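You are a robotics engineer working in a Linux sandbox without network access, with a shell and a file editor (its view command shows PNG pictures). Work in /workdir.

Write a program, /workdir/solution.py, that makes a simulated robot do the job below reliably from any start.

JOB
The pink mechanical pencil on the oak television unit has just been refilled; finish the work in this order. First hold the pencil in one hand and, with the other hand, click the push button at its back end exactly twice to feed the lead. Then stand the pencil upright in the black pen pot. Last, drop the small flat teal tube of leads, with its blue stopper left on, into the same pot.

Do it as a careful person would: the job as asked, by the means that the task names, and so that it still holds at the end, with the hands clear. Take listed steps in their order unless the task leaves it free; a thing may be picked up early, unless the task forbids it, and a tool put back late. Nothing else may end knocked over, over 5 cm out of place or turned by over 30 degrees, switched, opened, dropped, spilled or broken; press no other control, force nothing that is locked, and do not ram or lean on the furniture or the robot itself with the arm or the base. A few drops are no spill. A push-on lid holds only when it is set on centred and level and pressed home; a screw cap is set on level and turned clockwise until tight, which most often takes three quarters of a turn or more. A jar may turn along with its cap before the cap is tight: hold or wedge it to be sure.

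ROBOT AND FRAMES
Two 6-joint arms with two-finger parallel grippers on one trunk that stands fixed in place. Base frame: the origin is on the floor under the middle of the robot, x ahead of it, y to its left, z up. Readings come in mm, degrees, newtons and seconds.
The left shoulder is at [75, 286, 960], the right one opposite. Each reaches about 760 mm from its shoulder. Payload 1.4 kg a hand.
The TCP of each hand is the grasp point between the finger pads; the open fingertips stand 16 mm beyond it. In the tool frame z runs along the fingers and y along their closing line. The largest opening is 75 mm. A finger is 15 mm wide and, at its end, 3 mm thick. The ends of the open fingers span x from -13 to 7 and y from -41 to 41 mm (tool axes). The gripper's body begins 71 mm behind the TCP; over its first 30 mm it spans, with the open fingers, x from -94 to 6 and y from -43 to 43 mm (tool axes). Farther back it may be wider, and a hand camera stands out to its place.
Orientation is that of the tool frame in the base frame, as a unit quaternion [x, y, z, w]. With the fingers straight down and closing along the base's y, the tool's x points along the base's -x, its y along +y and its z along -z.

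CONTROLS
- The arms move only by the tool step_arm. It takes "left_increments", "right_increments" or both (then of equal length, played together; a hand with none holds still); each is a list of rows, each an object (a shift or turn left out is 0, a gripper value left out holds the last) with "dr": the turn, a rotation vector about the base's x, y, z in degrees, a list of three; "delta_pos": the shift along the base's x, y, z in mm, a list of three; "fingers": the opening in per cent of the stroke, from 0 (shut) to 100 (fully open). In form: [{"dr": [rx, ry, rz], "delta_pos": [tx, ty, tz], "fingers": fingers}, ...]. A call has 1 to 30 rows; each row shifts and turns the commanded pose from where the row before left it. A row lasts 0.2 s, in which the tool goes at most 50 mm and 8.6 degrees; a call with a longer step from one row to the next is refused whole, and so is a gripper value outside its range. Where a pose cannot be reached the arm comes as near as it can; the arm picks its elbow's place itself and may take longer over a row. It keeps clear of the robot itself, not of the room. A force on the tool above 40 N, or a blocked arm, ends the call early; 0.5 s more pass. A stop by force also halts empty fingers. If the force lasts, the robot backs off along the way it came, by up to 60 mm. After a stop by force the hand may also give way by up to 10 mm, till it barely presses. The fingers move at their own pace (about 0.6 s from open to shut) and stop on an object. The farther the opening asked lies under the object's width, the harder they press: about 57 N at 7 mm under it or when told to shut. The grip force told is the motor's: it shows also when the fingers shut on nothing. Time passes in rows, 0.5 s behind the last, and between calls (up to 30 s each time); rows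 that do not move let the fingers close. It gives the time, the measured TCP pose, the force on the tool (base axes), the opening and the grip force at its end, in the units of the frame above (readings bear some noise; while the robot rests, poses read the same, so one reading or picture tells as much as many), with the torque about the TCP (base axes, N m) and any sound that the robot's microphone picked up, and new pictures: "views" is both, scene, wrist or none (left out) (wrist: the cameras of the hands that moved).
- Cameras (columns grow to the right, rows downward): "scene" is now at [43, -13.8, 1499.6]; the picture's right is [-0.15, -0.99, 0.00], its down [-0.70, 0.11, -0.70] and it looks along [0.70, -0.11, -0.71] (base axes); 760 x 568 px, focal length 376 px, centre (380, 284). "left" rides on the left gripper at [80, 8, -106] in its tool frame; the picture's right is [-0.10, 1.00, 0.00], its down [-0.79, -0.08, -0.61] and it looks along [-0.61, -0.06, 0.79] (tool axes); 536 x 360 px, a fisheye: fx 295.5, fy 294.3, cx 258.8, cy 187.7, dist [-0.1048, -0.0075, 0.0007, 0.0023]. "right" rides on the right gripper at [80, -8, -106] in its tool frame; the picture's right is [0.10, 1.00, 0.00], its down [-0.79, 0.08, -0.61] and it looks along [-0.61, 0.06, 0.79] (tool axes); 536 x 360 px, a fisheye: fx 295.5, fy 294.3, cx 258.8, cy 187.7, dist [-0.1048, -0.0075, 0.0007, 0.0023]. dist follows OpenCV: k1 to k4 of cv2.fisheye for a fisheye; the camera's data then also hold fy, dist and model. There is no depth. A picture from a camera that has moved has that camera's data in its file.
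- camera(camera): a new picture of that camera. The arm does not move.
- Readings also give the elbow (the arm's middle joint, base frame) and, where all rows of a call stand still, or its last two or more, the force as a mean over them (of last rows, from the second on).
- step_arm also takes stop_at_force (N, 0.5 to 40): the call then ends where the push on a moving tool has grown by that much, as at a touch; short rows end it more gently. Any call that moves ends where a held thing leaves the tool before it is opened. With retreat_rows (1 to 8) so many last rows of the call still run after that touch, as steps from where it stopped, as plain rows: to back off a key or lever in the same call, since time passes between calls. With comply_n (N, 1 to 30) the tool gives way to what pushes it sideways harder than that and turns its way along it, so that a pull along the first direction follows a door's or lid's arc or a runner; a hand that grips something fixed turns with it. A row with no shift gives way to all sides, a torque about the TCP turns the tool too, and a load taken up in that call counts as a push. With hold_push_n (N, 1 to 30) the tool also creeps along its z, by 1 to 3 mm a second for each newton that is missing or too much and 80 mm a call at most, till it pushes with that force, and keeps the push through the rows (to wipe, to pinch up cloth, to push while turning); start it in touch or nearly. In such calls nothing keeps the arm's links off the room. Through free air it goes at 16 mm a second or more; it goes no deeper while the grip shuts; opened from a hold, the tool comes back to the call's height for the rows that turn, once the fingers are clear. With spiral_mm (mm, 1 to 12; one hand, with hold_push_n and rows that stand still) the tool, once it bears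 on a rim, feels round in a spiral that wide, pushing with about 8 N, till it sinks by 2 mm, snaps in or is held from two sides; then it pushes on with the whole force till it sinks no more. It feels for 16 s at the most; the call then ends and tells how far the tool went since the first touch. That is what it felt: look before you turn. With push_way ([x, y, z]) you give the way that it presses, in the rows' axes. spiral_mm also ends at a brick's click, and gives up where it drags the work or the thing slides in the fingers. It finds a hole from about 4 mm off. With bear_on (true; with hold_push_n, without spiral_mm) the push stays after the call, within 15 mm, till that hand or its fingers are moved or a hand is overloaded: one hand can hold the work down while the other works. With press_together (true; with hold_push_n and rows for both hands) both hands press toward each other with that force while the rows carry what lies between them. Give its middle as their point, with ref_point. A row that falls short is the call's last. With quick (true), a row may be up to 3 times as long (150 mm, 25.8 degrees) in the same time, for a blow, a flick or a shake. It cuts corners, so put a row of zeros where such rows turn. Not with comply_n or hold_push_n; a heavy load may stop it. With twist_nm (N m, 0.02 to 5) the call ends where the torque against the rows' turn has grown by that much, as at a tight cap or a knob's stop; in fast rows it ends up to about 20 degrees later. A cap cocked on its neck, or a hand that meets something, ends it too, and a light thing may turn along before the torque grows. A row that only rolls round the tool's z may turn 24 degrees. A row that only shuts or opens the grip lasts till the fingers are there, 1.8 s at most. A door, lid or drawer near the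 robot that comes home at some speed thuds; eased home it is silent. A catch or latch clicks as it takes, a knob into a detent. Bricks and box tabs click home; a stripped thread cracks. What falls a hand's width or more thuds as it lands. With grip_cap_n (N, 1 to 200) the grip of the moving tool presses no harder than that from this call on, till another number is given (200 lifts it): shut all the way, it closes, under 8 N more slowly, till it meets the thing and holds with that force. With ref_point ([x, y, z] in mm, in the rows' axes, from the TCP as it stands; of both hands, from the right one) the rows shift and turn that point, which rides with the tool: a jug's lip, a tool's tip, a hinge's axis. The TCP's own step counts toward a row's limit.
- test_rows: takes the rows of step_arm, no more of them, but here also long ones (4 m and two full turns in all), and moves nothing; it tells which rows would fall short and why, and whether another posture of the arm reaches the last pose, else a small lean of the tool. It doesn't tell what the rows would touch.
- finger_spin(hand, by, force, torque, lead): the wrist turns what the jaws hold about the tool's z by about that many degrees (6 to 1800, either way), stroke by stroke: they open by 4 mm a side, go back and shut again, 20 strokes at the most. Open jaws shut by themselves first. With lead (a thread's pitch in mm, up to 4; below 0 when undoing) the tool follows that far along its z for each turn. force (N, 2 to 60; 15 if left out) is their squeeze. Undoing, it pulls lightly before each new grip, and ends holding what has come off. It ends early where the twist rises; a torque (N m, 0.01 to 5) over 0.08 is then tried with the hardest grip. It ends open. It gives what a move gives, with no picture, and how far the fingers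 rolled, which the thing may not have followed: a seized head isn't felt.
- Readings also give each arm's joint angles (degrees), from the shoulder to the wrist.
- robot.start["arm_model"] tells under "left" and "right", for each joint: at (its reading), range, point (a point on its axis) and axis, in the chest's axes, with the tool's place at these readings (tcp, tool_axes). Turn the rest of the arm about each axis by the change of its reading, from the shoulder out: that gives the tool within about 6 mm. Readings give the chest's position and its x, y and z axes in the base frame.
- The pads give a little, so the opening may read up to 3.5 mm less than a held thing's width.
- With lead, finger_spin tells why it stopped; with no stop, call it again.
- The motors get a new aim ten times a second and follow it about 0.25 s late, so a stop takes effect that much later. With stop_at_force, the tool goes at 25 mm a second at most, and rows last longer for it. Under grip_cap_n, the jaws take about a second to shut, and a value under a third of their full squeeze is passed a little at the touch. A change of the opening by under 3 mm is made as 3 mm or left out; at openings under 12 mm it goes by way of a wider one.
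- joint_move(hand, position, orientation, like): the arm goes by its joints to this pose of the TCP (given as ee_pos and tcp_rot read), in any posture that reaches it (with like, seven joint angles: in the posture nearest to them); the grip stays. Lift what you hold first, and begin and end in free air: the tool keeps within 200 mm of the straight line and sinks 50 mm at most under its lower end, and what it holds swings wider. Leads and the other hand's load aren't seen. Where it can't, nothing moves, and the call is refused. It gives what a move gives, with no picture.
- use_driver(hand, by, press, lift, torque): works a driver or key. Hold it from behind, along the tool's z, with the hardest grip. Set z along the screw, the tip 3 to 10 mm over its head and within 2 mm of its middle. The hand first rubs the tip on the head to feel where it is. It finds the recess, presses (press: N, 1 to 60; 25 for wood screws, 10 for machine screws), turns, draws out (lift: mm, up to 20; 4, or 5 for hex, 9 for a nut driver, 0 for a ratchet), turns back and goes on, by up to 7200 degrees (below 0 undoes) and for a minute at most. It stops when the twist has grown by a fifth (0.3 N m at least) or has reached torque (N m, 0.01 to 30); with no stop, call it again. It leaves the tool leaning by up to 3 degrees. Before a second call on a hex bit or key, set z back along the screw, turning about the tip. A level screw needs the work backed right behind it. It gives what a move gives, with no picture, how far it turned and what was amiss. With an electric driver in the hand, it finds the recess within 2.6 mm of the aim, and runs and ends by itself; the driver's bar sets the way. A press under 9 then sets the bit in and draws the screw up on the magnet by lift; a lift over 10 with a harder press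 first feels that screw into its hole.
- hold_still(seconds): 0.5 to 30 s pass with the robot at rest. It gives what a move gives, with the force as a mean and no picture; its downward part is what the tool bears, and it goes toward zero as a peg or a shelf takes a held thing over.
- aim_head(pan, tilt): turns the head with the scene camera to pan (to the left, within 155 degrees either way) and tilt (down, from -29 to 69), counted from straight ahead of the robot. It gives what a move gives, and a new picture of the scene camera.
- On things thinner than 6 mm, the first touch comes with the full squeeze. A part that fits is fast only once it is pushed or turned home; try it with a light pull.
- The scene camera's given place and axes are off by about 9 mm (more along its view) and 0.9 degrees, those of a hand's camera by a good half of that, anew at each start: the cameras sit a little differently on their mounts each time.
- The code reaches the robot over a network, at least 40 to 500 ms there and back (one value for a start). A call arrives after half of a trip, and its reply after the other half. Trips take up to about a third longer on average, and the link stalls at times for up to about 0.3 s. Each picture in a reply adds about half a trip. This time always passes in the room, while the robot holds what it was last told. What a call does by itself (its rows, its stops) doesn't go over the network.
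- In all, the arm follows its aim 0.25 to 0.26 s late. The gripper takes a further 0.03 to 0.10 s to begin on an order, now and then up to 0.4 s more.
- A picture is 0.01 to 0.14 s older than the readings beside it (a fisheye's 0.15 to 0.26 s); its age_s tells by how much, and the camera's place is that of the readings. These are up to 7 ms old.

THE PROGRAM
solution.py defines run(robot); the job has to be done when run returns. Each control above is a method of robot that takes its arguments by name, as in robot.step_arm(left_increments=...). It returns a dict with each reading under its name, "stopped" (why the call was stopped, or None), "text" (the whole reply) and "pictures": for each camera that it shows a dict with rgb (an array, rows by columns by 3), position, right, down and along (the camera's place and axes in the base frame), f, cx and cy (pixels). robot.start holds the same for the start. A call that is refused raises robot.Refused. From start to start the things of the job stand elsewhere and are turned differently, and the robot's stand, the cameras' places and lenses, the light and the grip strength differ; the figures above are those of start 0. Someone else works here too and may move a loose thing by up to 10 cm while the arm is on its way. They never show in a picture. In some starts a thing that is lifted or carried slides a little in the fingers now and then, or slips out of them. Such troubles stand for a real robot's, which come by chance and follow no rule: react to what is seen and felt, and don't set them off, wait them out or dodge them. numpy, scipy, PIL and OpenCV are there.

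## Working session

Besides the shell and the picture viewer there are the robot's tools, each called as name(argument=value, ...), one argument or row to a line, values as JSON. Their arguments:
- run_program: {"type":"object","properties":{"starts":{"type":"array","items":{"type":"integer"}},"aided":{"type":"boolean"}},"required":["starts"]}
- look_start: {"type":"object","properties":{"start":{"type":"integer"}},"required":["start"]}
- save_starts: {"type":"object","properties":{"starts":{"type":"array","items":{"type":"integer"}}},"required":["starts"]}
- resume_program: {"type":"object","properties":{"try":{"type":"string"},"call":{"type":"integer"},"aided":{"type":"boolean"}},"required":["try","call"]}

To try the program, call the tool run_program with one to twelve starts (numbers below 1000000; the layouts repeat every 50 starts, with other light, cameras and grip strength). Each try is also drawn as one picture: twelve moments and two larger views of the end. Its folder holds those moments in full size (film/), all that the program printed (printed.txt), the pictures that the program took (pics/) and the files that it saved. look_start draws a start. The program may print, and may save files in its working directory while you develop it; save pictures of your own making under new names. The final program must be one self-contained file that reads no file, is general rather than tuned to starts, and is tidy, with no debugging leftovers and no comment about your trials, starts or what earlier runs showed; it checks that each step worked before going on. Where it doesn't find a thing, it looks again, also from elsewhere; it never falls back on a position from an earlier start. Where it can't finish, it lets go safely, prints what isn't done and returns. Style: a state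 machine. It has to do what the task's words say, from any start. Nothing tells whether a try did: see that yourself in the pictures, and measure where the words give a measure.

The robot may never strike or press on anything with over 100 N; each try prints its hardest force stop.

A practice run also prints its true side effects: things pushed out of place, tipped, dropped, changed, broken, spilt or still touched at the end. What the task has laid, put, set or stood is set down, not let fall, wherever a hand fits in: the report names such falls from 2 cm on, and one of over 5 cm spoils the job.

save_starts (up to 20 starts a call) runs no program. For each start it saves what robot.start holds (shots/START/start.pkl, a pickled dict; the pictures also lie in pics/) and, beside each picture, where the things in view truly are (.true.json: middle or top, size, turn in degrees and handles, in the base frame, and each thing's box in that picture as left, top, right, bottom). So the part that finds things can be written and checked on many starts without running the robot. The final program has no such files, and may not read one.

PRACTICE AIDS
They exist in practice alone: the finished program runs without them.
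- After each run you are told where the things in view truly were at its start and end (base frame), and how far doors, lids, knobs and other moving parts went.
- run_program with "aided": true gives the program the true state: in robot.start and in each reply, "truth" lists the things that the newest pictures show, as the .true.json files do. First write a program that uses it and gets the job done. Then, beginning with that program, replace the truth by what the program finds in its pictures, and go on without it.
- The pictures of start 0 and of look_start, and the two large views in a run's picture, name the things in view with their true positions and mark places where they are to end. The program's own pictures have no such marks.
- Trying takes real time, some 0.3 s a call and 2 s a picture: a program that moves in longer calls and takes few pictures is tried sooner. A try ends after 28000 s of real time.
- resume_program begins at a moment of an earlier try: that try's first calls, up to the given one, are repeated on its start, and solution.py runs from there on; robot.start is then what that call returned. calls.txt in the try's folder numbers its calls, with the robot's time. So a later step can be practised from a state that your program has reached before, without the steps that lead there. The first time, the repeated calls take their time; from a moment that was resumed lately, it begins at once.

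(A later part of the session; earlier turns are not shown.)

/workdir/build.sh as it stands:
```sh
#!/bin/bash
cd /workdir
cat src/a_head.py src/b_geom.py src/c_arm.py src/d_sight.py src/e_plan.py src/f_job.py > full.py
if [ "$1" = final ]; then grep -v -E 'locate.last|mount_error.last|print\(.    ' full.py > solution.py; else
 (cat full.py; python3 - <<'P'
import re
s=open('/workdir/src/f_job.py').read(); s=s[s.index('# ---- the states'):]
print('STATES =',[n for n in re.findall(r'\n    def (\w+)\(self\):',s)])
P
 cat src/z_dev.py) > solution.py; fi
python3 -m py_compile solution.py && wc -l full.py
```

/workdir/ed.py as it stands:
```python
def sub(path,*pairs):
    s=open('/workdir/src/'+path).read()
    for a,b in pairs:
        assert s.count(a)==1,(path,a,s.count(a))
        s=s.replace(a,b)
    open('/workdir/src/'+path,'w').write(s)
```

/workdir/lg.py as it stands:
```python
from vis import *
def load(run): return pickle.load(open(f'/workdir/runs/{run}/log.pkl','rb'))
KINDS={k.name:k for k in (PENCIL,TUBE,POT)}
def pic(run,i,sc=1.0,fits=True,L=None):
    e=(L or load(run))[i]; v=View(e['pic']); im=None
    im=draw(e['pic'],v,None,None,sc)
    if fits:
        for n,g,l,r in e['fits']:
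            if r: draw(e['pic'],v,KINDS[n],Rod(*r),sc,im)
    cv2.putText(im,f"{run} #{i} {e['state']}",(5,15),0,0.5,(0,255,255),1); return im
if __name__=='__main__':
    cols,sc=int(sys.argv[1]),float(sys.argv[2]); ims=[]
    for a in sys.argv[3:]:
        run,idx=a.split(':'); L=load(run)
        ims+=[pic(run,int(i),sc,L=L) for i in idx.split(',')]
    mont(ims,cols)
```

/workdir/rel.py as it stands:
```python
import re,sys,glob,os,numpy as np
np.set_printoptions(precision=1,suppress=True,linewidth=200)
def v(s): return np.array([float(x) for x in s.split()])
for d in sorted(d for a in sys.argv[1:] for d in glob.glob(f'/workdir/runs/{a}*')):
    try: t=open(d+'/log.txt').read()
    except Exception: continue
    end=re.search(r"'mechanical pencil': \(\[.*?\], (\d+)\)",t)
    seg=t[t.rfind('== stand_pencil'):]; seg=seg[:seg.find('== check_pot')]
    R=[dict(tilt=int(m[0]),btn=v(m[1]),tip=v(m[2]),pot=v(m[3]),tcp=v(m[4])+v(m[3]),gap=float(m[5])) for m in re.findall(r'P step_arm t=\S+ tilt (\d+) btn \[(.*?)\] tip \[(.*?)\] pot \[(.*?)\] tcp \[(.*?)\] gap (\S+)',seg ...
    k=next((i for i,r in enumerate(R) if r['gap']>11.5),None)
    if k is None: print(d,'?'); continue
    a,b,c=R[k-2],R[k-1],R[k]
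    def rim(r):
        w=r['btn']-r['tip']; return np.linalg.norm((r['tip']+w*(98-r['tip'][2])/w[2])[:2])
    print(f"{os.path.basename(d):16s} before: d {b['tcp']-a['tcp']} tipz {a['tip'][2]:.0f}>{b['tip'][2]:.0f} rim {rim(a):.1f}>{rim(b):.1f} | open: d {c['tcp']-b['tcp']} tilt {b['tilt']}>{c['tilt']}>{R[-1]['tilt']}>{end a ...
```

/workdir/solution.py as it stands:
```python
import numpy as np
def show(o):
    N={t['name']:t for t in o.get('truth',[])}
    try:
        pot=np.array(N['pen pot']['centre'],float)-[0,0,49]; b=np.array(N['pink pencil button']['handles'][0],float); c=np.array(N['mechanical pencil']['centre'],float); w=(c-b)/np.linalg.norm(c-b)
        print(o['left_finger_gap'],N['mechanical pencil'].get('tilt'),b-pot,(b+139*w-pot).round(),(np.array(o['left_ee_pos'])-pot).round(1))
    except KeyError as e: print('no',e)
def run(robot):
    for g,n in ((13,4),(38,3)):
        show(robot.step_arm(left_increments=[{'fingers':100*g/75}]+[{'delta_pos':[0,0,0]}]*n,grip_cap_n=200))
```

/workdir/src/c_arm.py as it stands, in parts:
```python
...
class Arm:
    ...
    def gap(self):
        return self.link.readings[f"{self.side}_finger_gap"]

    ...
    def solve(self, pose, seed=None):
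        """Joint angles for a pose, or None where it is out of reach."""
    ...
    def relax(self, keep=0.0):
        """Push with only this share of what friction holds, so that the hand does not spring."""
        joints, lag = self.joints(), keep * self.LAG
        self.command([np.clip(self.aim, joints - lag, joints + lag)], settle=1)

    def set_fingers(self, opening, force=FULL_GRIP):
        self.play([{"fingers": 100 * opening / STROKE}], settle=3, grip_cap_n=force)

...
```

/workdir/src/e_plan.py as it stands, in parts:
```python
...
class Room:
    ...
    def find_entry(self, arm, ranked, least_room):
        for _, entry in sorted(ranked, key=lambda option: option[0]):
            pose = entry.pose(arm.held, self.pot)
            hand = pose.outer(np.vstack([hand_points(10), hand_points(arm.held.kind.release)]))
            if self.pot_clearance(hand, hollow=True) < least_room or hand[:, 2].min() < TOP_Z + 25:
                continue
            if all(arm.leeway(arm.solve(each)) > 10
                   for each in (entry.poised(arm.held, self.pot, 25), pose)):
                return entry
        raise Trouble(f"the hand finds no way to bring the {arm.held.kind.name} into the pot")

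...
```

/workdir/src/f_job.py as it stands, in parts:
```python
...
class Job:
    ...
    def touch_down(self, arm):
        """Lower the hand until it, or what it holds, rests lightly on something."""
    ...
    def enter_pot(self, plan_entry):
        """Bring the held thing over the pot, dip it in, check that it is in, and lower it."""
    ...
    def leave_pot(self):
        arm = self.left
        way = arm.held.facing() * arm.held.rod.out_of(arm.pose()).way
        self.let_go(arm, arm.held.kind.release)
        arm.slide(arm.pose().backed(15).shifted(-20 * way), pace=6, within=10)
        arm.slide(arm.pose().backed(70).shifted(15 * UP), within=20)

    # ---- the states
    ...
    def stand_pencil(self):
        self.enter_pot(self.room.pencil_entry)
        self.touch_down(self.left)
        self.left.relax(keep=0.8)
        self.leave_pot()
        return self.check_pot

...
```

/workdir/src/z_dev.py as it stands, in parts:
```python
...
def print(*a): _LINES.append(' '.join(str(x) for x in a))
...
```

```bash
cd /workdir && cat > t_rel.py <<'P'
import numpy as np
def show(robot,o):
    p=robot.camera(camera='left')
    N={t['name']:t for t in p.get('truth',[])}
    try:
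        pot=np.array(N['pen pot']['centre'],float)-[0,0,49]; b=np.array(N['pink pencil button']['handles'][0],float); c=np.array(N['mechanical pencil']['centre'],float); w=(c-b)/np.linalg.norm(c-b)
        print(o['left_finger_gap'],N['mechanical pencil'].get('tilt'),b-pot,(b+139*w-pot).round(),(np.array(o['left_ee_pos'])-pot).round(1),pot,N['pen pot'].get('tilt'))
    except KeyError as e: print('no',e)
def run(robot):
    show(robot,robot.start)
    for g,n in ((12,4),(16,3),(22,3),(38,3)):
        show(robot,robot.step_arm(left_increments=[{'fingers':100*g/75}]+[{'delta_pos':[0,0,0]}]*n,grip_cap_n=200))
P
cp t_rel.py solution.py
```

```text
(no output)
```

resume_program(
  try="050_start700004",
  call=90,
  aided=true,
)

```text
start 700004: the program ran to its end; ended at 184 s after 9 calls; force stops 0; side effects: none; picture: runs/055_start700004/film.png
truly, at the start (base frame, mm): mechanical pencil middle [550.0, -61.0, 716.0], turned 0.0 degrees; pen pot middle [682.0, 286.0, 759.0], turned 52.0 degrees; lead tube middle [550.0, 114.0, 713.0], turned 0.0 degrees
truly, at the end (base frame, mm): mechanical pencil middle [692.0, 314.0, 772.0], turned 160.0 degrees; pink pencil button middle [686.0, 333.0, 837.0], slid to -0.0 (shut 0.0, open 3.0); pen pot middle [688.0, 294.0, 759.0], turned 51.0 degrees; lead tube middle [550.0, 114.0, 713.0], turned 0.0 degrees; pencil cap middle [685.0, 334.0, 840.0], turned 160.0 degrees; lead tube cap middle [550.0, 80.0, 713.0], turned 0.0 degrees; paper sheet middle [830.0, -5.0, 710.0], its own corners [[721.0, 141.0, 710.0], [728.0, -156.0, 710.0], [938.0, -150.0, 710.0], [931.0, 147.0, 710.0]], 100% lying open; book middle [492.0, 170.0, 487.0], turned -90.0 degrees; book middle [492.0, 134.0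, 487.0], turned -90.0 degrees
truly, parts that move: pink pencil button slides from 0 (shut) to 3 (open) mm: -0 at the start, -0 to -0 on the way, -0 at the end
8.9 13 [  8.  39. 141.] [6. 9. 5.] [  5.   35.  130.4] [688. 294. 710.] 0
11.8 18 [ -4.  42. 137.] [10.  3.  4.] [  4.1  35.8 127.5] [688. 294. 710.] 0
15.8 18 [ -4.  42. 137.] [10.  3.  4.] [  4.1  36.  127.3] [688. 294. 710.] 0
21.8 18 [ -4.  42. 137.] [10.  3.  4.] [  4.   36.1 127.1] [688. 294. 710.] 0
37.9 18 [ -4.  42. 137.] [10.  3.  4.] [  4.2  36.3 126.9] [688. 294. 710.] 0
```

resume_program(
  try="049_start204",
  call=90,
  aided=true,
)

```text
start 204: the program ran to its end; ended at 182 s after 9 calls; force stops 0; side effects: none; picture: runs/056_start204/film.png
truly, at the start (base frame, mm): mechanical pencil middle [550.0, -61.0, 716.0], turned 0.0 degrees; pen pot middle [682.0, 286.0, 759.0], turned 52.0 degrees; lead tube middle [550.0, 114.0, 713.0], turned 0.0 degrees
truly, at the end (base frame, mm): mechanical pencil middle [693.0, 286.0, 763.0], turned 148.0 degrees; pink pencil button middle [699.0, 324.0, 819.0], slid to -0.0 (shut 0.0, open 3.0); pen pot middle [692.0, 287.0, 759.0], turned 55.0 degrees; lead tube middle [550.0, 114.0, 713.0], turned 0.0 degrees; pencil cap middle [700.0, 326.0, 822.0], turned 148.0 degrees; lead tube cap middle [550.0, 80.0, 713.0], turned 0.0 degrees; paper sheet middle [830.0, -5.0, 710.0], its own corners [[721.0, 141.0, 710.0], [728.0, -156.0, 710.0], [938.0, -150.0, 710.0], [931.0, 147.0, 710.0]], 100% lying open; book middle [492.0, 170.0, 487.0], turned -90.0 degrees; book middle [492.0, 134.0, 487.0], turned -90.0 degrees
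truly, parts that move: pink pencil button slides from 0 (shut) to 3 (open) mm: -0 at the start, -0 to -0 on the way, -0 at the end
8.7 14 [ 10.  40. 140.] [1. 7. 5.] [  5.6  34.9 132.1] [692. 287. 710.] 0
11.8 20 [ 10.  42. 136.] [ 1. -2.  4.] [  3.5  34.8 128.1] [692. 287. 710.] 0
15.8 27 [ 10.  43. 129.] [ -2. -18.   5.] [  3.4  35.2 128.1] [692. 287. 710.] 0
21.7 35 [  8.  43. 118.] [ -4. -35.   3.] [  3.5  35.2 128.1] [692. 287. 710.] 0
37.8 35 [  8.  43. 118.] [ -4. -35.   3.] [  3.5  34.9 128.1] [692. 287. 710.] 0
```

```bash
cd /workdir && python3 - <<'P'
from ed import sub
sub('f_job.py',("""        self.enter_pot(self.room.pencil_entry)
        self.touch_down(self.left)
        self.left.relax(keep=0.8)
""","""        arm = self.left
        self.enter_pot(self.room.pencil_entry)
        self.touch_down(arm)
        arm.relax(keep=0.3)
        arm.set_fingers(arm.gap() + 3.2)        # the loose fingers steady it while it settles
"""))
sub('e_plan.py',("""        for _, entry in sorted(ranked, key=lambda option: option[0]):
            pose = entry.pose(arm.held, self.pot)
""","""        \"\"\"The best entry that clears the pot; one that stretches the arm counts as worse.\"\"\"
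        options = [(cost + extra, leeway, entry) for cost, entry in ranked
                   for extra, leeway in ((0, 24), (2, 10))]
        for _, leeway, entry in sorted(options, key=lambda option: option[0]):
            pose = entry.pose(arm.held, self.pot)
"""),("""            if all(arm.leeway(arm.solve(each)) > 10
                   for each in (entry.poised""","""            if all(arm.leeway(arm.solve(each)) > leeway
                   for each in (entry.poised"""))
P
sed -i "s/if r\['gap'\]>11.5/if r['gap']>11.4/" rel.py; ./build.sh
```

```text
1388 full.py
```

run_program(
  starts=[434,204,543320,565533,700004,700034,710004,710020,710034,710019,710024,710032],
  aided=true,
)

```text
start 434: the program ran to its end; ended at 304 s after 144 calls; force stops 0; side effects: none; picture: runs/057_start434/film.png
truly, at the start (base frame, mm): mechanical pencil middle [550.0, -161.0, 716.0], turned 0.0 degrees; pen pot middle [685.0, 235.0, 759.0], turned 90.0 degrees; lead tube middle [550.0, 14.0, 713.0], turned 0.0 degrees
truly, at the end (base frame, mm): mechanical pencil middle [688.0, 234.0, 763.0], turned 171.0 degrees; pink pencil button middle [688.0, 273.0, 819.0], slid to -0.0 (shut 0.0, open 3.0); pen pot middle [689.0, 235.0, 759.0], turned 90.0 degrees; lead tube middle [713.0, 226.0, 753.0], turned -75.0 degrees; pen middle [450.0, 750.0, 715.0], turned -90.0 degrees; pen middle [550.0, 750.0, 715.0], turned -90.0 degrees; top grey drawer middle [521.0, 640.0, 549.0], slid to 0.0 (shut 0.0, open 400.0); lead tube cap middle [713.0, 226.0, 719.0], turned -75.0 degrees
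truly, parts that move: top grey drawer slides from 0 (shut) to 400 (open) mm: 0 at the start, 0 to 0 on the way, 0 at the end; pink pencil button slides from 0 (shut) to 3 (open) mm: -0 at the start, -0 to 3 on the way, -0 at the end; wood door turns from 0 (shut) to 100 (open) degrees: 0 at the start, 0 to 0 on the way, 0 at the end
The job is done.
END t 304.2 click click

start 204: the program ran to its end; ended at 267 s after 135 calls; force stops 0; side effects: none; picture: runs/057_start204/film.png
truly, at the start (base frame, mm): mechanical pencil middle [550.0, -61.0, 716.0], turned 0.0 degrees; pen pot middle [682.0, 286.0, 759.0], turned 52.0 degrees; lead tube middle [550.0, 114.0, 713.0], turned 0.0 degrees
truly, at the end (base frame, mm): mechanical pencil middle [690.0, 314.0, 773.0], turned 124.0 degrees; pink pencil button middle [693.0, 327.0, 840.0], slid to -0.0 (shut 0.0, open 3.0); pen pot middle [682.0, 291.0, 759.0], turned 48.0 degrees; lead tube middle [684.0, 291.0, 734.0], turned -96.0 degrees; lead tube cap middle [653.0, 296.0, 719.0], turned -96.0 degrees; pen middle [550.0, 850.0, 715.0], turned -90.0 degrees; top grey drawer middle [521.0, 740.0, 549.0], slid to 0.0 (shut 0.0, open 400.0)
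truly, parts that move: top grey drawer slides from 0 (shut) to 400 (open) mm: 0 at the start, 0 to 0 on the way, 0 at the end; pink pencil button slides from 0 (shut) to 3 (open) mm: -0 at the start, -0 to 3 on the way, -0 at the end; wood door turns from 0 (shut) to 100 (open) degrees: 0 at the start, 0 to 0 on the way, 0 at the end
The job is done.
END t 266.6 click click

start 543320: the program ran to its end; ended at 284 s after 137 calls; force stops 0; side effects: none; picture: runs/057_start543320/film.png
truly, at the start (base frame, mm): mechanical pencil middle [550.0, -61.0, 716.0], turned 0.0 degrees; pen pot middle [682.0, 339.0, 759.0], turned -122.0 degrees; lead tube middle [550.0, 114.0, 713.0], turned 0.0 degrees
truly, at the end (base frame, mm): mechanical pencil middle [681.0, 365.0, 773.0], turned -180.0 degrees; pink pencil button middle [675.0, 381.0, 839.0], slid to -0.0 (shut 0.0, open 3.0); pen pot middle [684.0, 343.0, 759.0], turned -120.0 degrees; lead tube middle [686.0, 343.0, 733.0], turned -74.0 degrees; lead tube cap middle [656.0, 334.0, 719.0], turned -74.0 degrees; pen middle [550.0, 850.0, 715.0], turned -90.0 degrees; top grey drawer middle [521.0, 740.0, 549.0], slid to 0.0 (shut 0.0, open 400.0)
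truly, parts that move: top grey drawer slides from 0 (shut) to 400 (open) mm: 0 at the start, 0 to 0 on the way, 0 at the end; pink pencil button slides from 0 (shut) to 3 (open) mm: -0 at the start, -0 to 3 on the way, -0 at the end; wood door turns from 0 (shut) to 100 (open) degrees: 0 at the start, 0 to 0 on the way, 0 at the end
The job is done.
END t 283.8 click click

start 565533: the program ran to its end; ended at 282 s after 145 calls; force stops 0; side effects: none; picture: runs/057_start565533/film.png
truly, at the start (base frame, mm): mechanical pencil middle [550.0, -111.0, 716.0], turned 0.0 degrees; pen pot middle [659.0, 100.0, 759.0], turned -116.0 degrees; lead tube middle [550.0, 64.0, 713.0], turned 0.0 degrees
truly, at the end (base frame, mm): mechanical pencil middle [658.0, 123.0, 773.0], turned 172.0 degrees; pink pencil button middle [657.0, 137.0, 840.0], slid to -0.0 (shut 0.0, open 3.0); pen pot middle [661.0, 99.0, 759.0], turned -117.0 degrees; lead tube middle [663.0, 99.0, 734.0], turned -92.0 degrees; pen middle [450.0, 800.0, 715.0], turned -90.0 degrees; pen middle [550.0, 800.0, 715.0], turned -90.0 degrees; top grey drawer middle [521.0, 690.0, 549.0], slid to 0.0 (shut 0.0, open 400.0)
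truly, parts that move: top grey drawer slides from 0 (shut) to 400 (open) mm: 0 at the start, 0 to 0 on the way, 0 at the end; pink pencil button slides from 0 (shut) to 3 (open) mm: -0 at the start, -0 to 3 on the way, -0 at the end; wood door turns from 0 (shut) to 100 (open) degrees: 0 at the start, 0 to 0 on the way, 0 at the end
The job is done.
END t 281.8 click click

start 700004: the program ran to its end; ended at 259 s after 132 calls; force stops 0; side effects: none; picture: runs/057_start700004/film.png
truly, at the start (base frame, mm): mechanical pencil middle [550.0, -61.0, 716.0], turned 0.0 degrees; pen pot middle [682.0, 286.0, 759.0], turned 52.0 degrees; lead tube middle [550.0, 114.0, 713.0], turned 0.0 degrees
truly, at the end (base frame, mm): mechanical pencil middle [691.0, 313.0, 773.0], turned 151.0 degrees; pink pencil button middle [692.0, 328.0, 839.0], slid to -0.0 (shut 0.0, open 3.0); pen pot middle [685.0, 290.0, 759.0], turned 49.0 degrees; lead tube middle [687.0, 288.0, 732.0], turned -86.0 degrees; lead tube cap middle [656.0, 285.0, 719.0], turned -86.0 degrees; pen middle [550.0, 850.0, 715.0], turned -90.0 degrees; top grey drawer middle [521.0, 740.0, 549.0], slid to 0.0 (shut 0.0, open 400.0)
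truly, parts that move: top grey drawer slides from 0 (shut) to 400 (open) mm: 0 at the start, 0 to 0 on the way, 0 at the end; pink pencil button slides from 0 (shut) to 3 (open) mm: -0 at the start, -0 to 3 on the way, -0 at the end; wood door turns from 0 (shut) to 100 (open) degrees: 0 at the start, 0 to 0 on the way, 0 at the end
The job is done.
END t 259.1 click click

start 700034: the program ran to its end; ended at 345 s after 156 calls; force stops 0; side effects: none; picture: runs/057_start700034/film.png
truly, at the start (base frame, mm): mechanical pencil middle [550.0, -161.0, 716.0], turned 0.0 degrees; pen pot middle [685.0, 235.0, 759.0], turned 90.0 degrees; lead tube middle [550.0, 14.0, 713.0], turned 0.0 degrees
truly, at the end (base frame, mm): mechanical pencil middle [685.0, 259.0, 773.0], turned 165.0 degrees; pink pencil button middle [685.0, 274.0, 839.0], slid to -0.0 (shut 0.0, open 3.0); pen pot middle [685.0, 235.0, 759.0], turned 90.0 degrees; lead tube middle [687.0, 235.0, 734.0], turned -93.0 degrees; pen middle [450.0, 750.0, 715.0], turned -90.0 degrees; pen middle [550.0, 750.0, 715.0], turned -90.0 degrees; top grey drawer middle [521.0, 640.0, 549.0], slid to 0.0 (shut 0.0, open 400.0); lead tube cap middle [656.0, 236.0, 719.0], turned -93.0 degrees
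truly, parts that move: top grey drawer slides from 0 (shut) to 400 (open) mm: 0 at the start, 0 to 0 on the way, 0 at the end; pink pencil button slides from 0 (shut) to 3 (open) mm: -0 at the start, -0 to 3 on the way, -0 at the end; wood door turns from 0 (shut) to 100 (open) degrees: 0 at the start, 0 to 0 on the way, 0 at the end
The job is done.
END t 344.6 click click

start 710004: the program ran to its end; ended at 327 s after 142 calls; force stops 0; side effects: none; picture: runs/057_start710004/film.png
truly, at the start (base frame, mm): mechanical pencil middle [550.0, -61.0, 716.0], turned 0.0 degrees; pen pot middle [682.0, 286.0, 759.0], turned 52.0 degrees; lead tube middle [550.0, 114.0, 713.0], turned 0.0 degrees
truly, at the end (base frame, mm): mechanical pencil middle [684.0, 310.0, 773.0], turned -173.0 degrees; pink pencil button middle [680.0, 324.0, 840.0], slid to -0.0 (shut 0.0, open 3.0); pen pot middle [691.0, 288.0, 759.0], turned 54.0 degrees; lead tube middle [693.0, 287.0, 733.0], turned -77.0 degrees; lead tube cap middle [663.0, 279.0, 720.0], turned -77.0 degrees; top grey drawer middle [521.0, 740.0, 549.0], slid to 0.0 (shut 0.0, open 400.0); pen middle [550.0, 850.0, 715.0], turned -90.0 degrees
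truly, parts that move: top grey drawer slides from 0 (shut) to 400 (open) mm: 0 at the start, 0 to 0 on the way, 0 at the end; pink pencil button slides from 0 (shut) to 3 (open) mm: -0 at the start, -0 to 3 on the way, -0 at the end; wood door turns from 0 (shut) to 100 (open) degrees: 0 at the start, 0 to 0 on the way, 0 at the end
The job is done.
END t 327.1 click click

start 710020: the program ran to its end; ended at 305 s after 147 calls; force stops 0; side effects: none; picture: runs/057_start710020/film.png
truly, at the start (base frame, mm): mechanical pencil middle [550.0, -61.0, 716.0], turned 0.0 degrees; pen pot middle [682.0, 339.0, 759.0], turned -122.0 degrees; lead tube middle [550.0, 115.0, 713.0], turned 0.0 degrees
truly, at the end (base frame, mm): mechanical pencil middle [678.0, 367.0, 773.0], turned 174.0 degrees; pink pencil button middle [674.0, 382.0, 839.0], slid to -0.0 (shut 0.0, open 3.0); pen pot middle [683.0, 345.0, 759.0], turned -121.0 degrees; lead tube middle [685.0, 346.0, 732.0], turned -76.0 degrees; lead tube cap middle [654.0, 338.0, 719.0], turned -76.0 degrees; pen middle [450.0, 850.0, 715.0], turned -90.0 degrees; pen middle [550.0, 850.0, 715.0], turned -90.0 degrees; top grey drawer middle [521.0, 740.0, 549.0], slid to 0.0 (shut 0.0, open 400.0)
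truly, parts that move: top grey drawer slides from 0 (shut) to 400 (open) mm: 0 at the start, 0 to 0 on the way, 0 at the end; pink pencil button slides from 0 (shut) to 3 (open) mm: -0 at the start, -0 to 3 on the way, -0 at the end; wood door turns from 0 (shut) to 100 (open) degrees: 0 at the start, 0 to 0 on the way, 0 at the end
The job is done.
END t 305.3 click click

start 710034: the program ran to its end; ended at 287 s after 149 calls; force stops 0; side effects: none; picture: runs/057_start710034/film.png
truly, at the start (base frame, mm): mechanical pencil middle [550.0, -161.0, 716.0], turned 0.0 degrees; pen pot middle [685.0, 235.0, 759.0], turned 90.0 degrees; lead tube middle [550.0, 14.0, 713.0], turned 0.0 degrees
truly, at the end (base frame, mm): mechanical pencil middle [696.0, 258.0, 773.0], turned 148.0 degrees; pink pencil button middle [701.0, 271.0, 840.0], slid to -0.0 (shut 0.0, open 3.0); pen pot middle [688.0, 235.0, 759.0], turned 92.0 degrees; lead tube middle [690.0, 236.0, 733.0], turned -103.0 degrees; pen middle [450.0, 750.0, 715.0], turned -90.0 degrees; pen middle [550.0, 750.0, 715.0], turned -90.0 degrees; top grey drawer middle [521.0, 640.0, 549.0], slid to 0.0 (shut 0.0, open 400.0); lead tube cap middle [658.0, 239.0, 720.0], turned -103.0 degrees
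truly, parts that move: top grey drawer slides from 0 (shut) to 400 (open) mm: 0 at the start, 0 to 0 on the way, 0 at the end; pink pencil button slides from 0 (shut) to 3 (open) mm: -0 at the start, -0 to 3 on the way, -0 at the end; wood door turns from 0 (shut) to 100 (open) degrees: 0 at the start, 0 to 0 on the way, 0 at the end
The job is done.
END t 286.9 click click

start 710019: the program ran to its end; ended at 281 s after 139 calls; force stops 0; side effects: none; picture: runs/057_start710019/film.png
truly, at the start (base frame, mm): mechanical pencil middle [550.0, -61.0, 716.0], turned 0.0 degrees; pen pot middle [645.0, 209.0, 759.0], turned 137.0 degrees; lead tube middle [550.0, 114.0, 713.0], turned 0.0 degrees
truly, at the end (base frame, mm): mechanical pencil middle [651.0, 234.0, 774.0], turned 171.0 degrees; pink pencil button middle [654.0, 247.0, 840.0], slid to -0.0 (shut 0.0, open 3.0); pen pot middle [646.0, 210.0, 759.0], turned 138.0 degrees; lead tube middle [644.0, 206.0, 731.0], turned 92.0 degrees; top grey drawer middle [521.0, 740.0, 549.0], slid to 0.0 (shut 0.0, open 400.0); pen middle [550.0, 850.0, 715.0], turned -90.0 degrees
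truly, parts that move: top grey drawer slides from 0 (shut) to 400 (open) mm: 0 at the start, 0 to 0 on the way, 0 at the end; pink pencil button slides from 0 (shut) to 3 (open) mm: -0 at the start, -0 to 3 on the way, -0 at the end; wood door turns from 0 (shut) to 100 (open) degrees: 0 at the start, 0 to 0 on the way, 0 at the end
The job is done.
END t 280.8 click click

start 710024: the program ran to its end; ended at 344 s after 141 calls; force stops 0; side effects: none; picture: runs/057_start710024/film.png
truly, at the start (base frame, mm): mechanical pencil middle [500.0, -111.0, 716.0], turned 0.0 degrees; pen pot middle [585.0, 112.0, 759.0], turned -44.0 degrees; lead tube middle [500.0, 64.0, 713.0], turned 0.0 degrees
truly, at the end (base frame, mm): mechanical pencil middle [591.0, 136.0, 774.0], turned 171.0 degrees; pink pencil button middle [593.0, 150.0, 840.0], slid to -0.0 (shut 0.0, open 3.0); pen pot middle [586.0, 112.0, 759.0], turned -44.0 degrees; lead tube middle [584.0, 114.0, 731.0], turned 88.0 degrees; pen middle [400.0, 800.0, 715.0], turned -90.0 degrees; pen middle [500.0, 800.0, 715.0], turned -90.0 degrees; top grey drawer middle [471.0, 690.0, 549.0], slid to 0.0 (shut 0.0, open 400.0)
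truly, parts that move: top grey drawer slides from 0 (shut) to 400 (open) mm: 0 at the start, 0 to 0 on the way, 0 at the end; pink pencil button slides from 0 (shut) to 3 (open) mm: -0 at the start, -0 to 3 on the way, -0 at the end; wood door turns from 0 (shut) to 100 (open) degrees: 0 at the start, 0 to 0 on the way, 0 at the end
The job is done.
END t 343.4 click click

start 710032: the program ran to its end; ended at 263 s after 132 calls; force stops 0; side effects: none; picture: runs/057_start710032/film.png
truly, at the start (base frame, mm): mechanical pencil middle [450.0, -111.0, 716.0], turned 0.0 degrees; pen pot middle [606.0, 157.0, 759.0], turned -101.0 degrees; lead tube middle [450.0, 64.0, 713.0], turned 0.0 degrees; lead tube cap middle [450.0, 30.0, 713.0], turned 0.0 degrees
truly, at the end (base frame, mm): mechanical pencil middle [613.0, 183.0, 774.0], turned 175.0 degrees; pink pencil button middle [613.0, 193.0, 841.0], slid to -0.0 (shut 0.0, open 3.0); pen pot middle [608.0, 157.0, 759.0], turned -101.0 degrees; lead tube middle [610.0, 157.0, 734.0], turned -98.0 degrees; pen middle [450.0, 800.0, 715.0], turned -90.0 degrees; top grey drawer middle [421.0, 690.0, 549.0], slid to 0.0 (shut 0.0, open 400.0); lead tube cap middle [579.0, 162.0, 719.0], turned -98.0 degrees
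truly, parts that move: top grey drawer slides from 0 (shut) to 400 (open) mm: 0 at the start, 0 to 0 on the way, 0 at the end; pink pencil button slides from 0 (shut) to 3 (open) mm: -0 at the start, -0 to 3 on the way, -0 at the end; wood door turns from 0 (shut) to 100 (open) degrees: 0 at the start, 0 to 0 on the way, 0 at the end
The job is done.
END t 263.4 click click
```

```bash
cd /workdir && R=$(ls runs | tail -1 | cut -c1-3); python3 alpha.py $R; python3 rel.py $R; for d in runs/${R}_*; do awk '/^==/{s=$2} /left at/{if(s=="stand_pencil"||s=="drop_tube"){match($0,/q \[[^]]*\]/); split(substr($0,RSTART+3,RLENGTH-4),q," "); if(!(s in m)||q[3]<m[s])m[s]=q[3]}} END{printf "%s/%s ",m["stand_pencil"],m["drop_tube"]}' $d/log.txt; done
```

```text
057_start204       dip lean f/t  0.063  0.201 | tilt 12->12 tip f/t   5.5  10.1 rim f   7.9 lean f  0.025 alpha   -8 side   -0   90
057_start434       dip lean f/t  0.069  0.218 | tilt 36->36 tip f/t  -7.9 -34.4 rim f   5.1 lean f  0.113 alpha    2 side   11  101
057_start543320    dip lean f/t  0.018  0.227 | tilt 14->14 tip f/t   5.5   6.8 rim f   6.6 lean f  0.012 alpha  -10 side   24  114
057_start565533    dip lean f/t  0.000  0.191 | tilt 12->12 tip f/t  -1.5  12.1 rim f  -3.9 lean f -0.025 alpha    0 side    0   90
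057_start700004    dip lean f/t  0.063  0.201 | tilt 14->14 tip f/t   6.0   9.4 rim f   6.0 lean f  0.000 alpha  -11 side   -0   90
057_start700034    dip lean f/t  0.055  0.209 | tilt 14->14 tip f/t   2.8  10.0 rim f   5.9 lean f  0.032 alpha   -2 side   11  101
057_start710004    dip lean f/t  0.064  0.191 | tilt 13->13 tip f/t   0.1  10.6 rim f   0.5 lean f  0.004 alpha    0 side   18  108
057_start710019    dip lean f/t  0.015  0.183 | tilt 11->11 tip f/t   0.2  12.7 rim f   0.2 lean f  0.000 alpha   -0 side  -11   79
057_start710020    dip lean f/t  0.053  0.212 | tilt 13->13 tip f/t   1.9   9.1 rim f   5.9 lean f  0.041 alpha   -0 side   24  114
057_start710024    dip lean f/t  0.004  0.187 | tilt 11->11 tip f/t  -0.4  12.2 rim f  -4.3 lean f -0.040 alpha   -4 side  -18   72
057_start710032    dip lean f/t -0.007  0.156 | tilt  9-> 9 tip f/t  -0.1  17.6 rim f  -4.2 lean f -0.044 alpha   -9 side  -17   73
057_start710034    dip lean f/t  0.070  0.184 | tilt 12->12 tip f/t   2.3  12.1 rim f   7.7 lean f  0.056 alpha    2 side   -6   84
057_start204     before: d [ 0.3 -0.2  0.8] tipz 5>5 rim 30.4>30.4 | open: d [-0.5 -0.2 -0.3] tilt 12>12>12>12 pot [2. 6.]
057_start434     before: d [ 0.2 -0.9  0.8] tipz 5>5 rim 28.6>28.6 | open: d [-0.1 -0.4 -0.1] tilt 14>15>36>36 pot [4. 0.]
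057_start543320  before: d [ 1.4 -0.2  1.5] tipz 5>5 rim 31.0>30.8 | open: d [ 0.4  0.4 -0.1] tilt 14>14>14>14 pot [2. 4.]
057_start565533  before: d [-0.2 -1.7  1. ] tipz 5>5 rim 30.4>30.3 | open: d [ 0.  -0.3  0.2] tilt 12>12>12>12 pot [ 2. -1.]
057_start700004  before: d [ 1.  -0.4  0.4] tipz 4>4 rim 31.3>31.2 | open: d [-1.1  0.9 -2.2] tilt 13>14>14>14 pot [5. 5.]
057_start700034  before: d [ 0.5 -0.8  0.9] tipz 4>4 rim 31.7>31.7 | open: d [0. 0. 0.] tilt 13>14>14>14 pot [0. 0.]
057_start710004  before: d [ 0.  -2.1  0.3] tipz 5>5 rim 31.7>30.6 | open: d [ 0.   0.2 -0.1] tilt 13>13>13>13 pot [9. 2.]
057_start710019  before: d [ 0.1 -0.8  0.8] tipz 5>5 rim 31.3>31.3 | open: d [0.  0.1 0. ] tilt 11>11>11>11 pot [1. 1.]
057_start710020  before: d [ 1.1 -0.5  0.7] tipz 4>4 rim 31.5>30.5 | open: d [0. 0. 0.] tilt 13>13>13>13 pot [1. 6.]
057_start710024  before: d [ 0.1 -0.3  0.2] tipz 5>5 rim 32.0>31.9 | open: d [ 0.2 -0.7  0. ] tilt 11>11>11>11 pot [1. 0.]
057_start710032  before: d [ 0.5 -0.2  0.6] tipz 5>6 rim 31.6>31.6 | open: d [0.3 0.1 0.2] tilt 9>9>9>9 pot [2. 0.]
057_start710034  before: d [ 0.1 -0.7  0.8] tipz 5>5 rim 30.6>31.6 | open: d [-1.5  0.1 -2.9] tilt 12>12>12>12 pot [3. 0.]
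33/60 43/65 44/64 38/45 36/46 42/54 36/60 58/44 44/57 73/93 65/89 40/46 
```

```bash
cd /workdir && cat build.sh && ./build.sh final && wc -l solution.py && awk 'length>100' solution.py | wc -l && grep -n -i -E "debug|truth|dev|open\(|pickle|imwrite|save" solution.py | head -20; python3 -c "import ast;ast.parse(open('solution.py').read())"
```

```text
#!/bin/bash
cd /workdir
cat src/a_head.py src/b_geom.py src/c_arm.py src/d_sight.py src/e_plan.py src/f_job.py > full.py
if [ "$1" = final ]; then grep -v -E 'locate.last|mount_error.last|print\(.    ' full.py > solution.py; else
 (cat full.py; python3 - <<'P'
import re
s=open('/workdir/src/f_job.py').read(); s=s[s.index('# ---- the states'):]
print('STATES =',[n for n in re.findall(r'\n    def (\w+)\(self\):',s)])
P
 cat src/z_dev.py) > solution.py; fi
python3 -m py_compile solution.py && wc -l full.py
1388 full.py
1385 solution.py
0
5:in, point down, and fetches the tube.  The joint readings are a few degrees off the truth, so
```

```bash
cd /workdir && diff -r src_v3 src | head -150
```

```text
diff -r src_v3/a_head.py src/a_head.py
29d28
< AJAR = 22.0              # how far the fingers open over the pot
diff -r src_v3/c_arm.py src/c_arm.py
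225,227c225,228
<     def relax(self):
<         """Stop pushing, so that the hand does not spring when it lets go."""
<         self.command([self.joints()], settle=1)
---
>     def relax(self, keep=0.0):
>         """Push with only this share of what friction holds, so that the hand does not spring."""
>         joints, lag = self.joints(), keep * self.LAG
>         self.command([np.clip(self.aim, joints - lag, joints + lag)], settle=1)
diff -r src_v3/d_sight.py src/d_sight.py
106a107
>     release: float = 0      # how far the fingers open to let it go in the pot
126c127
<     Edge.end("magenta", 1, 117.5, 1, 4.5)), 0.27)
---
>     Edge.end("magenta", 1, 117.5, 1, 4.5)), 0.27, release=38)
130c131
<     Edge.end("teal", 1, 74.5, 1, 2)), 0.27)
---
>     Edge.end("teal", 1, 74.5, 1, 2)), 0.27, release=22)
diff -r src_v3/e_plan.py src/e_plan.py
212c212,215
<         for _, entry in sorted(ranked, key=lambda option: option[0]):
---
>         """The best entry that clears the pot; one that stretches the arm counts as worse."""
>         options = [(cost + extra, leeway, entry) for cost, entry in ranked
>                    for extra, leeway in ((0, 24), (2, 10))]
>         for _, leeway, entry in sorted(options, key=lambda option: option[0]):
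214c217
<             hand = pose.outer(np.vstack([hand_points(10), hand_points(AJAR)]))
---
>             hand = pose.outer(np.vstack([hand_points(10), hand_points(arm.held.kind.release)]))
217c220
<             if all(arm.leeway(arm.solve(each)) > 10
---
>             if all(arm.leeway(arm.solve(each)) > leeway
223c226,229
<         """Point on the pot's floor, leaning on the rim at the side away from the tube."""
---
>         """Point on the pot's floor, leaning on the rim at the side away from the tube.
> 
>         With much less lean the pencil would roll round the rim; with more its point would slide.
>         """
231,232c237,238
<             rise = 0.2 * toward + 0.065 * fingers - self.plumb      # or it rolls round the rim
<             offset = (POT_RADIUS - 4) * toward - (POT_HEIGHT - POT_FLOOR - hover) * rise
---
>             rise = 0.2 * toward + 0.045 * fingers - self.plumb
>             offset = (POT_RADIUS - 3) * toward - (POT_HEIGHT - POT_FLOOR - hover) * rise
241c247
<         hand = np.vstack([hand_points(10), hand_points(AJAR)])
---
>         hand = np.vstack([hand_points(10), hand_points(TUBE.release)])
diff -r src_v3/f_job.py src/f_job.py
281c281
<         self.let_go(arm, AJAR)
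---
>         self.let_go(arm, arm.held.kind.release)
410a411
>         arm = self.left
412,413c413,415
<         self.touch_down(self.left)
<         self.left.relax()
---
>         self.touch_down(arm)
>         arm.relax(keep=0.3)
>         arm.set_fingers(arm.gap() + 3.2)        # the loose fingers steady it while it settles
diff -r src_v3/z_dev.py src/z_dev.py
66a67,70
>     if _state[0] in ('stand_pencil','check_pot','drop_tube','right_pencil') and 'pink pencil button' in N and 'mechanical pencil' in N and 'pen pot' in _T:
>         pot=np.array(_T['pen pot']['centre'],float)-[0,0,49]; b=np.array(N['pink pencil button']['handles'][0],float); cc=np.array(N['mechanical pencil']['centre'],float); w=unit(cc-b)
>         a=_job[0].left
>         print(f"      P {c} t={o.get('time_s')} tilt {N['mechanical pencil'].get('tilt')} btn {b-pot} tip {b+139*w-pot} pot {pot} tcp {a.pose().place-pot} gap {a.gap()} F {o.get('left_contact_force')}")
```

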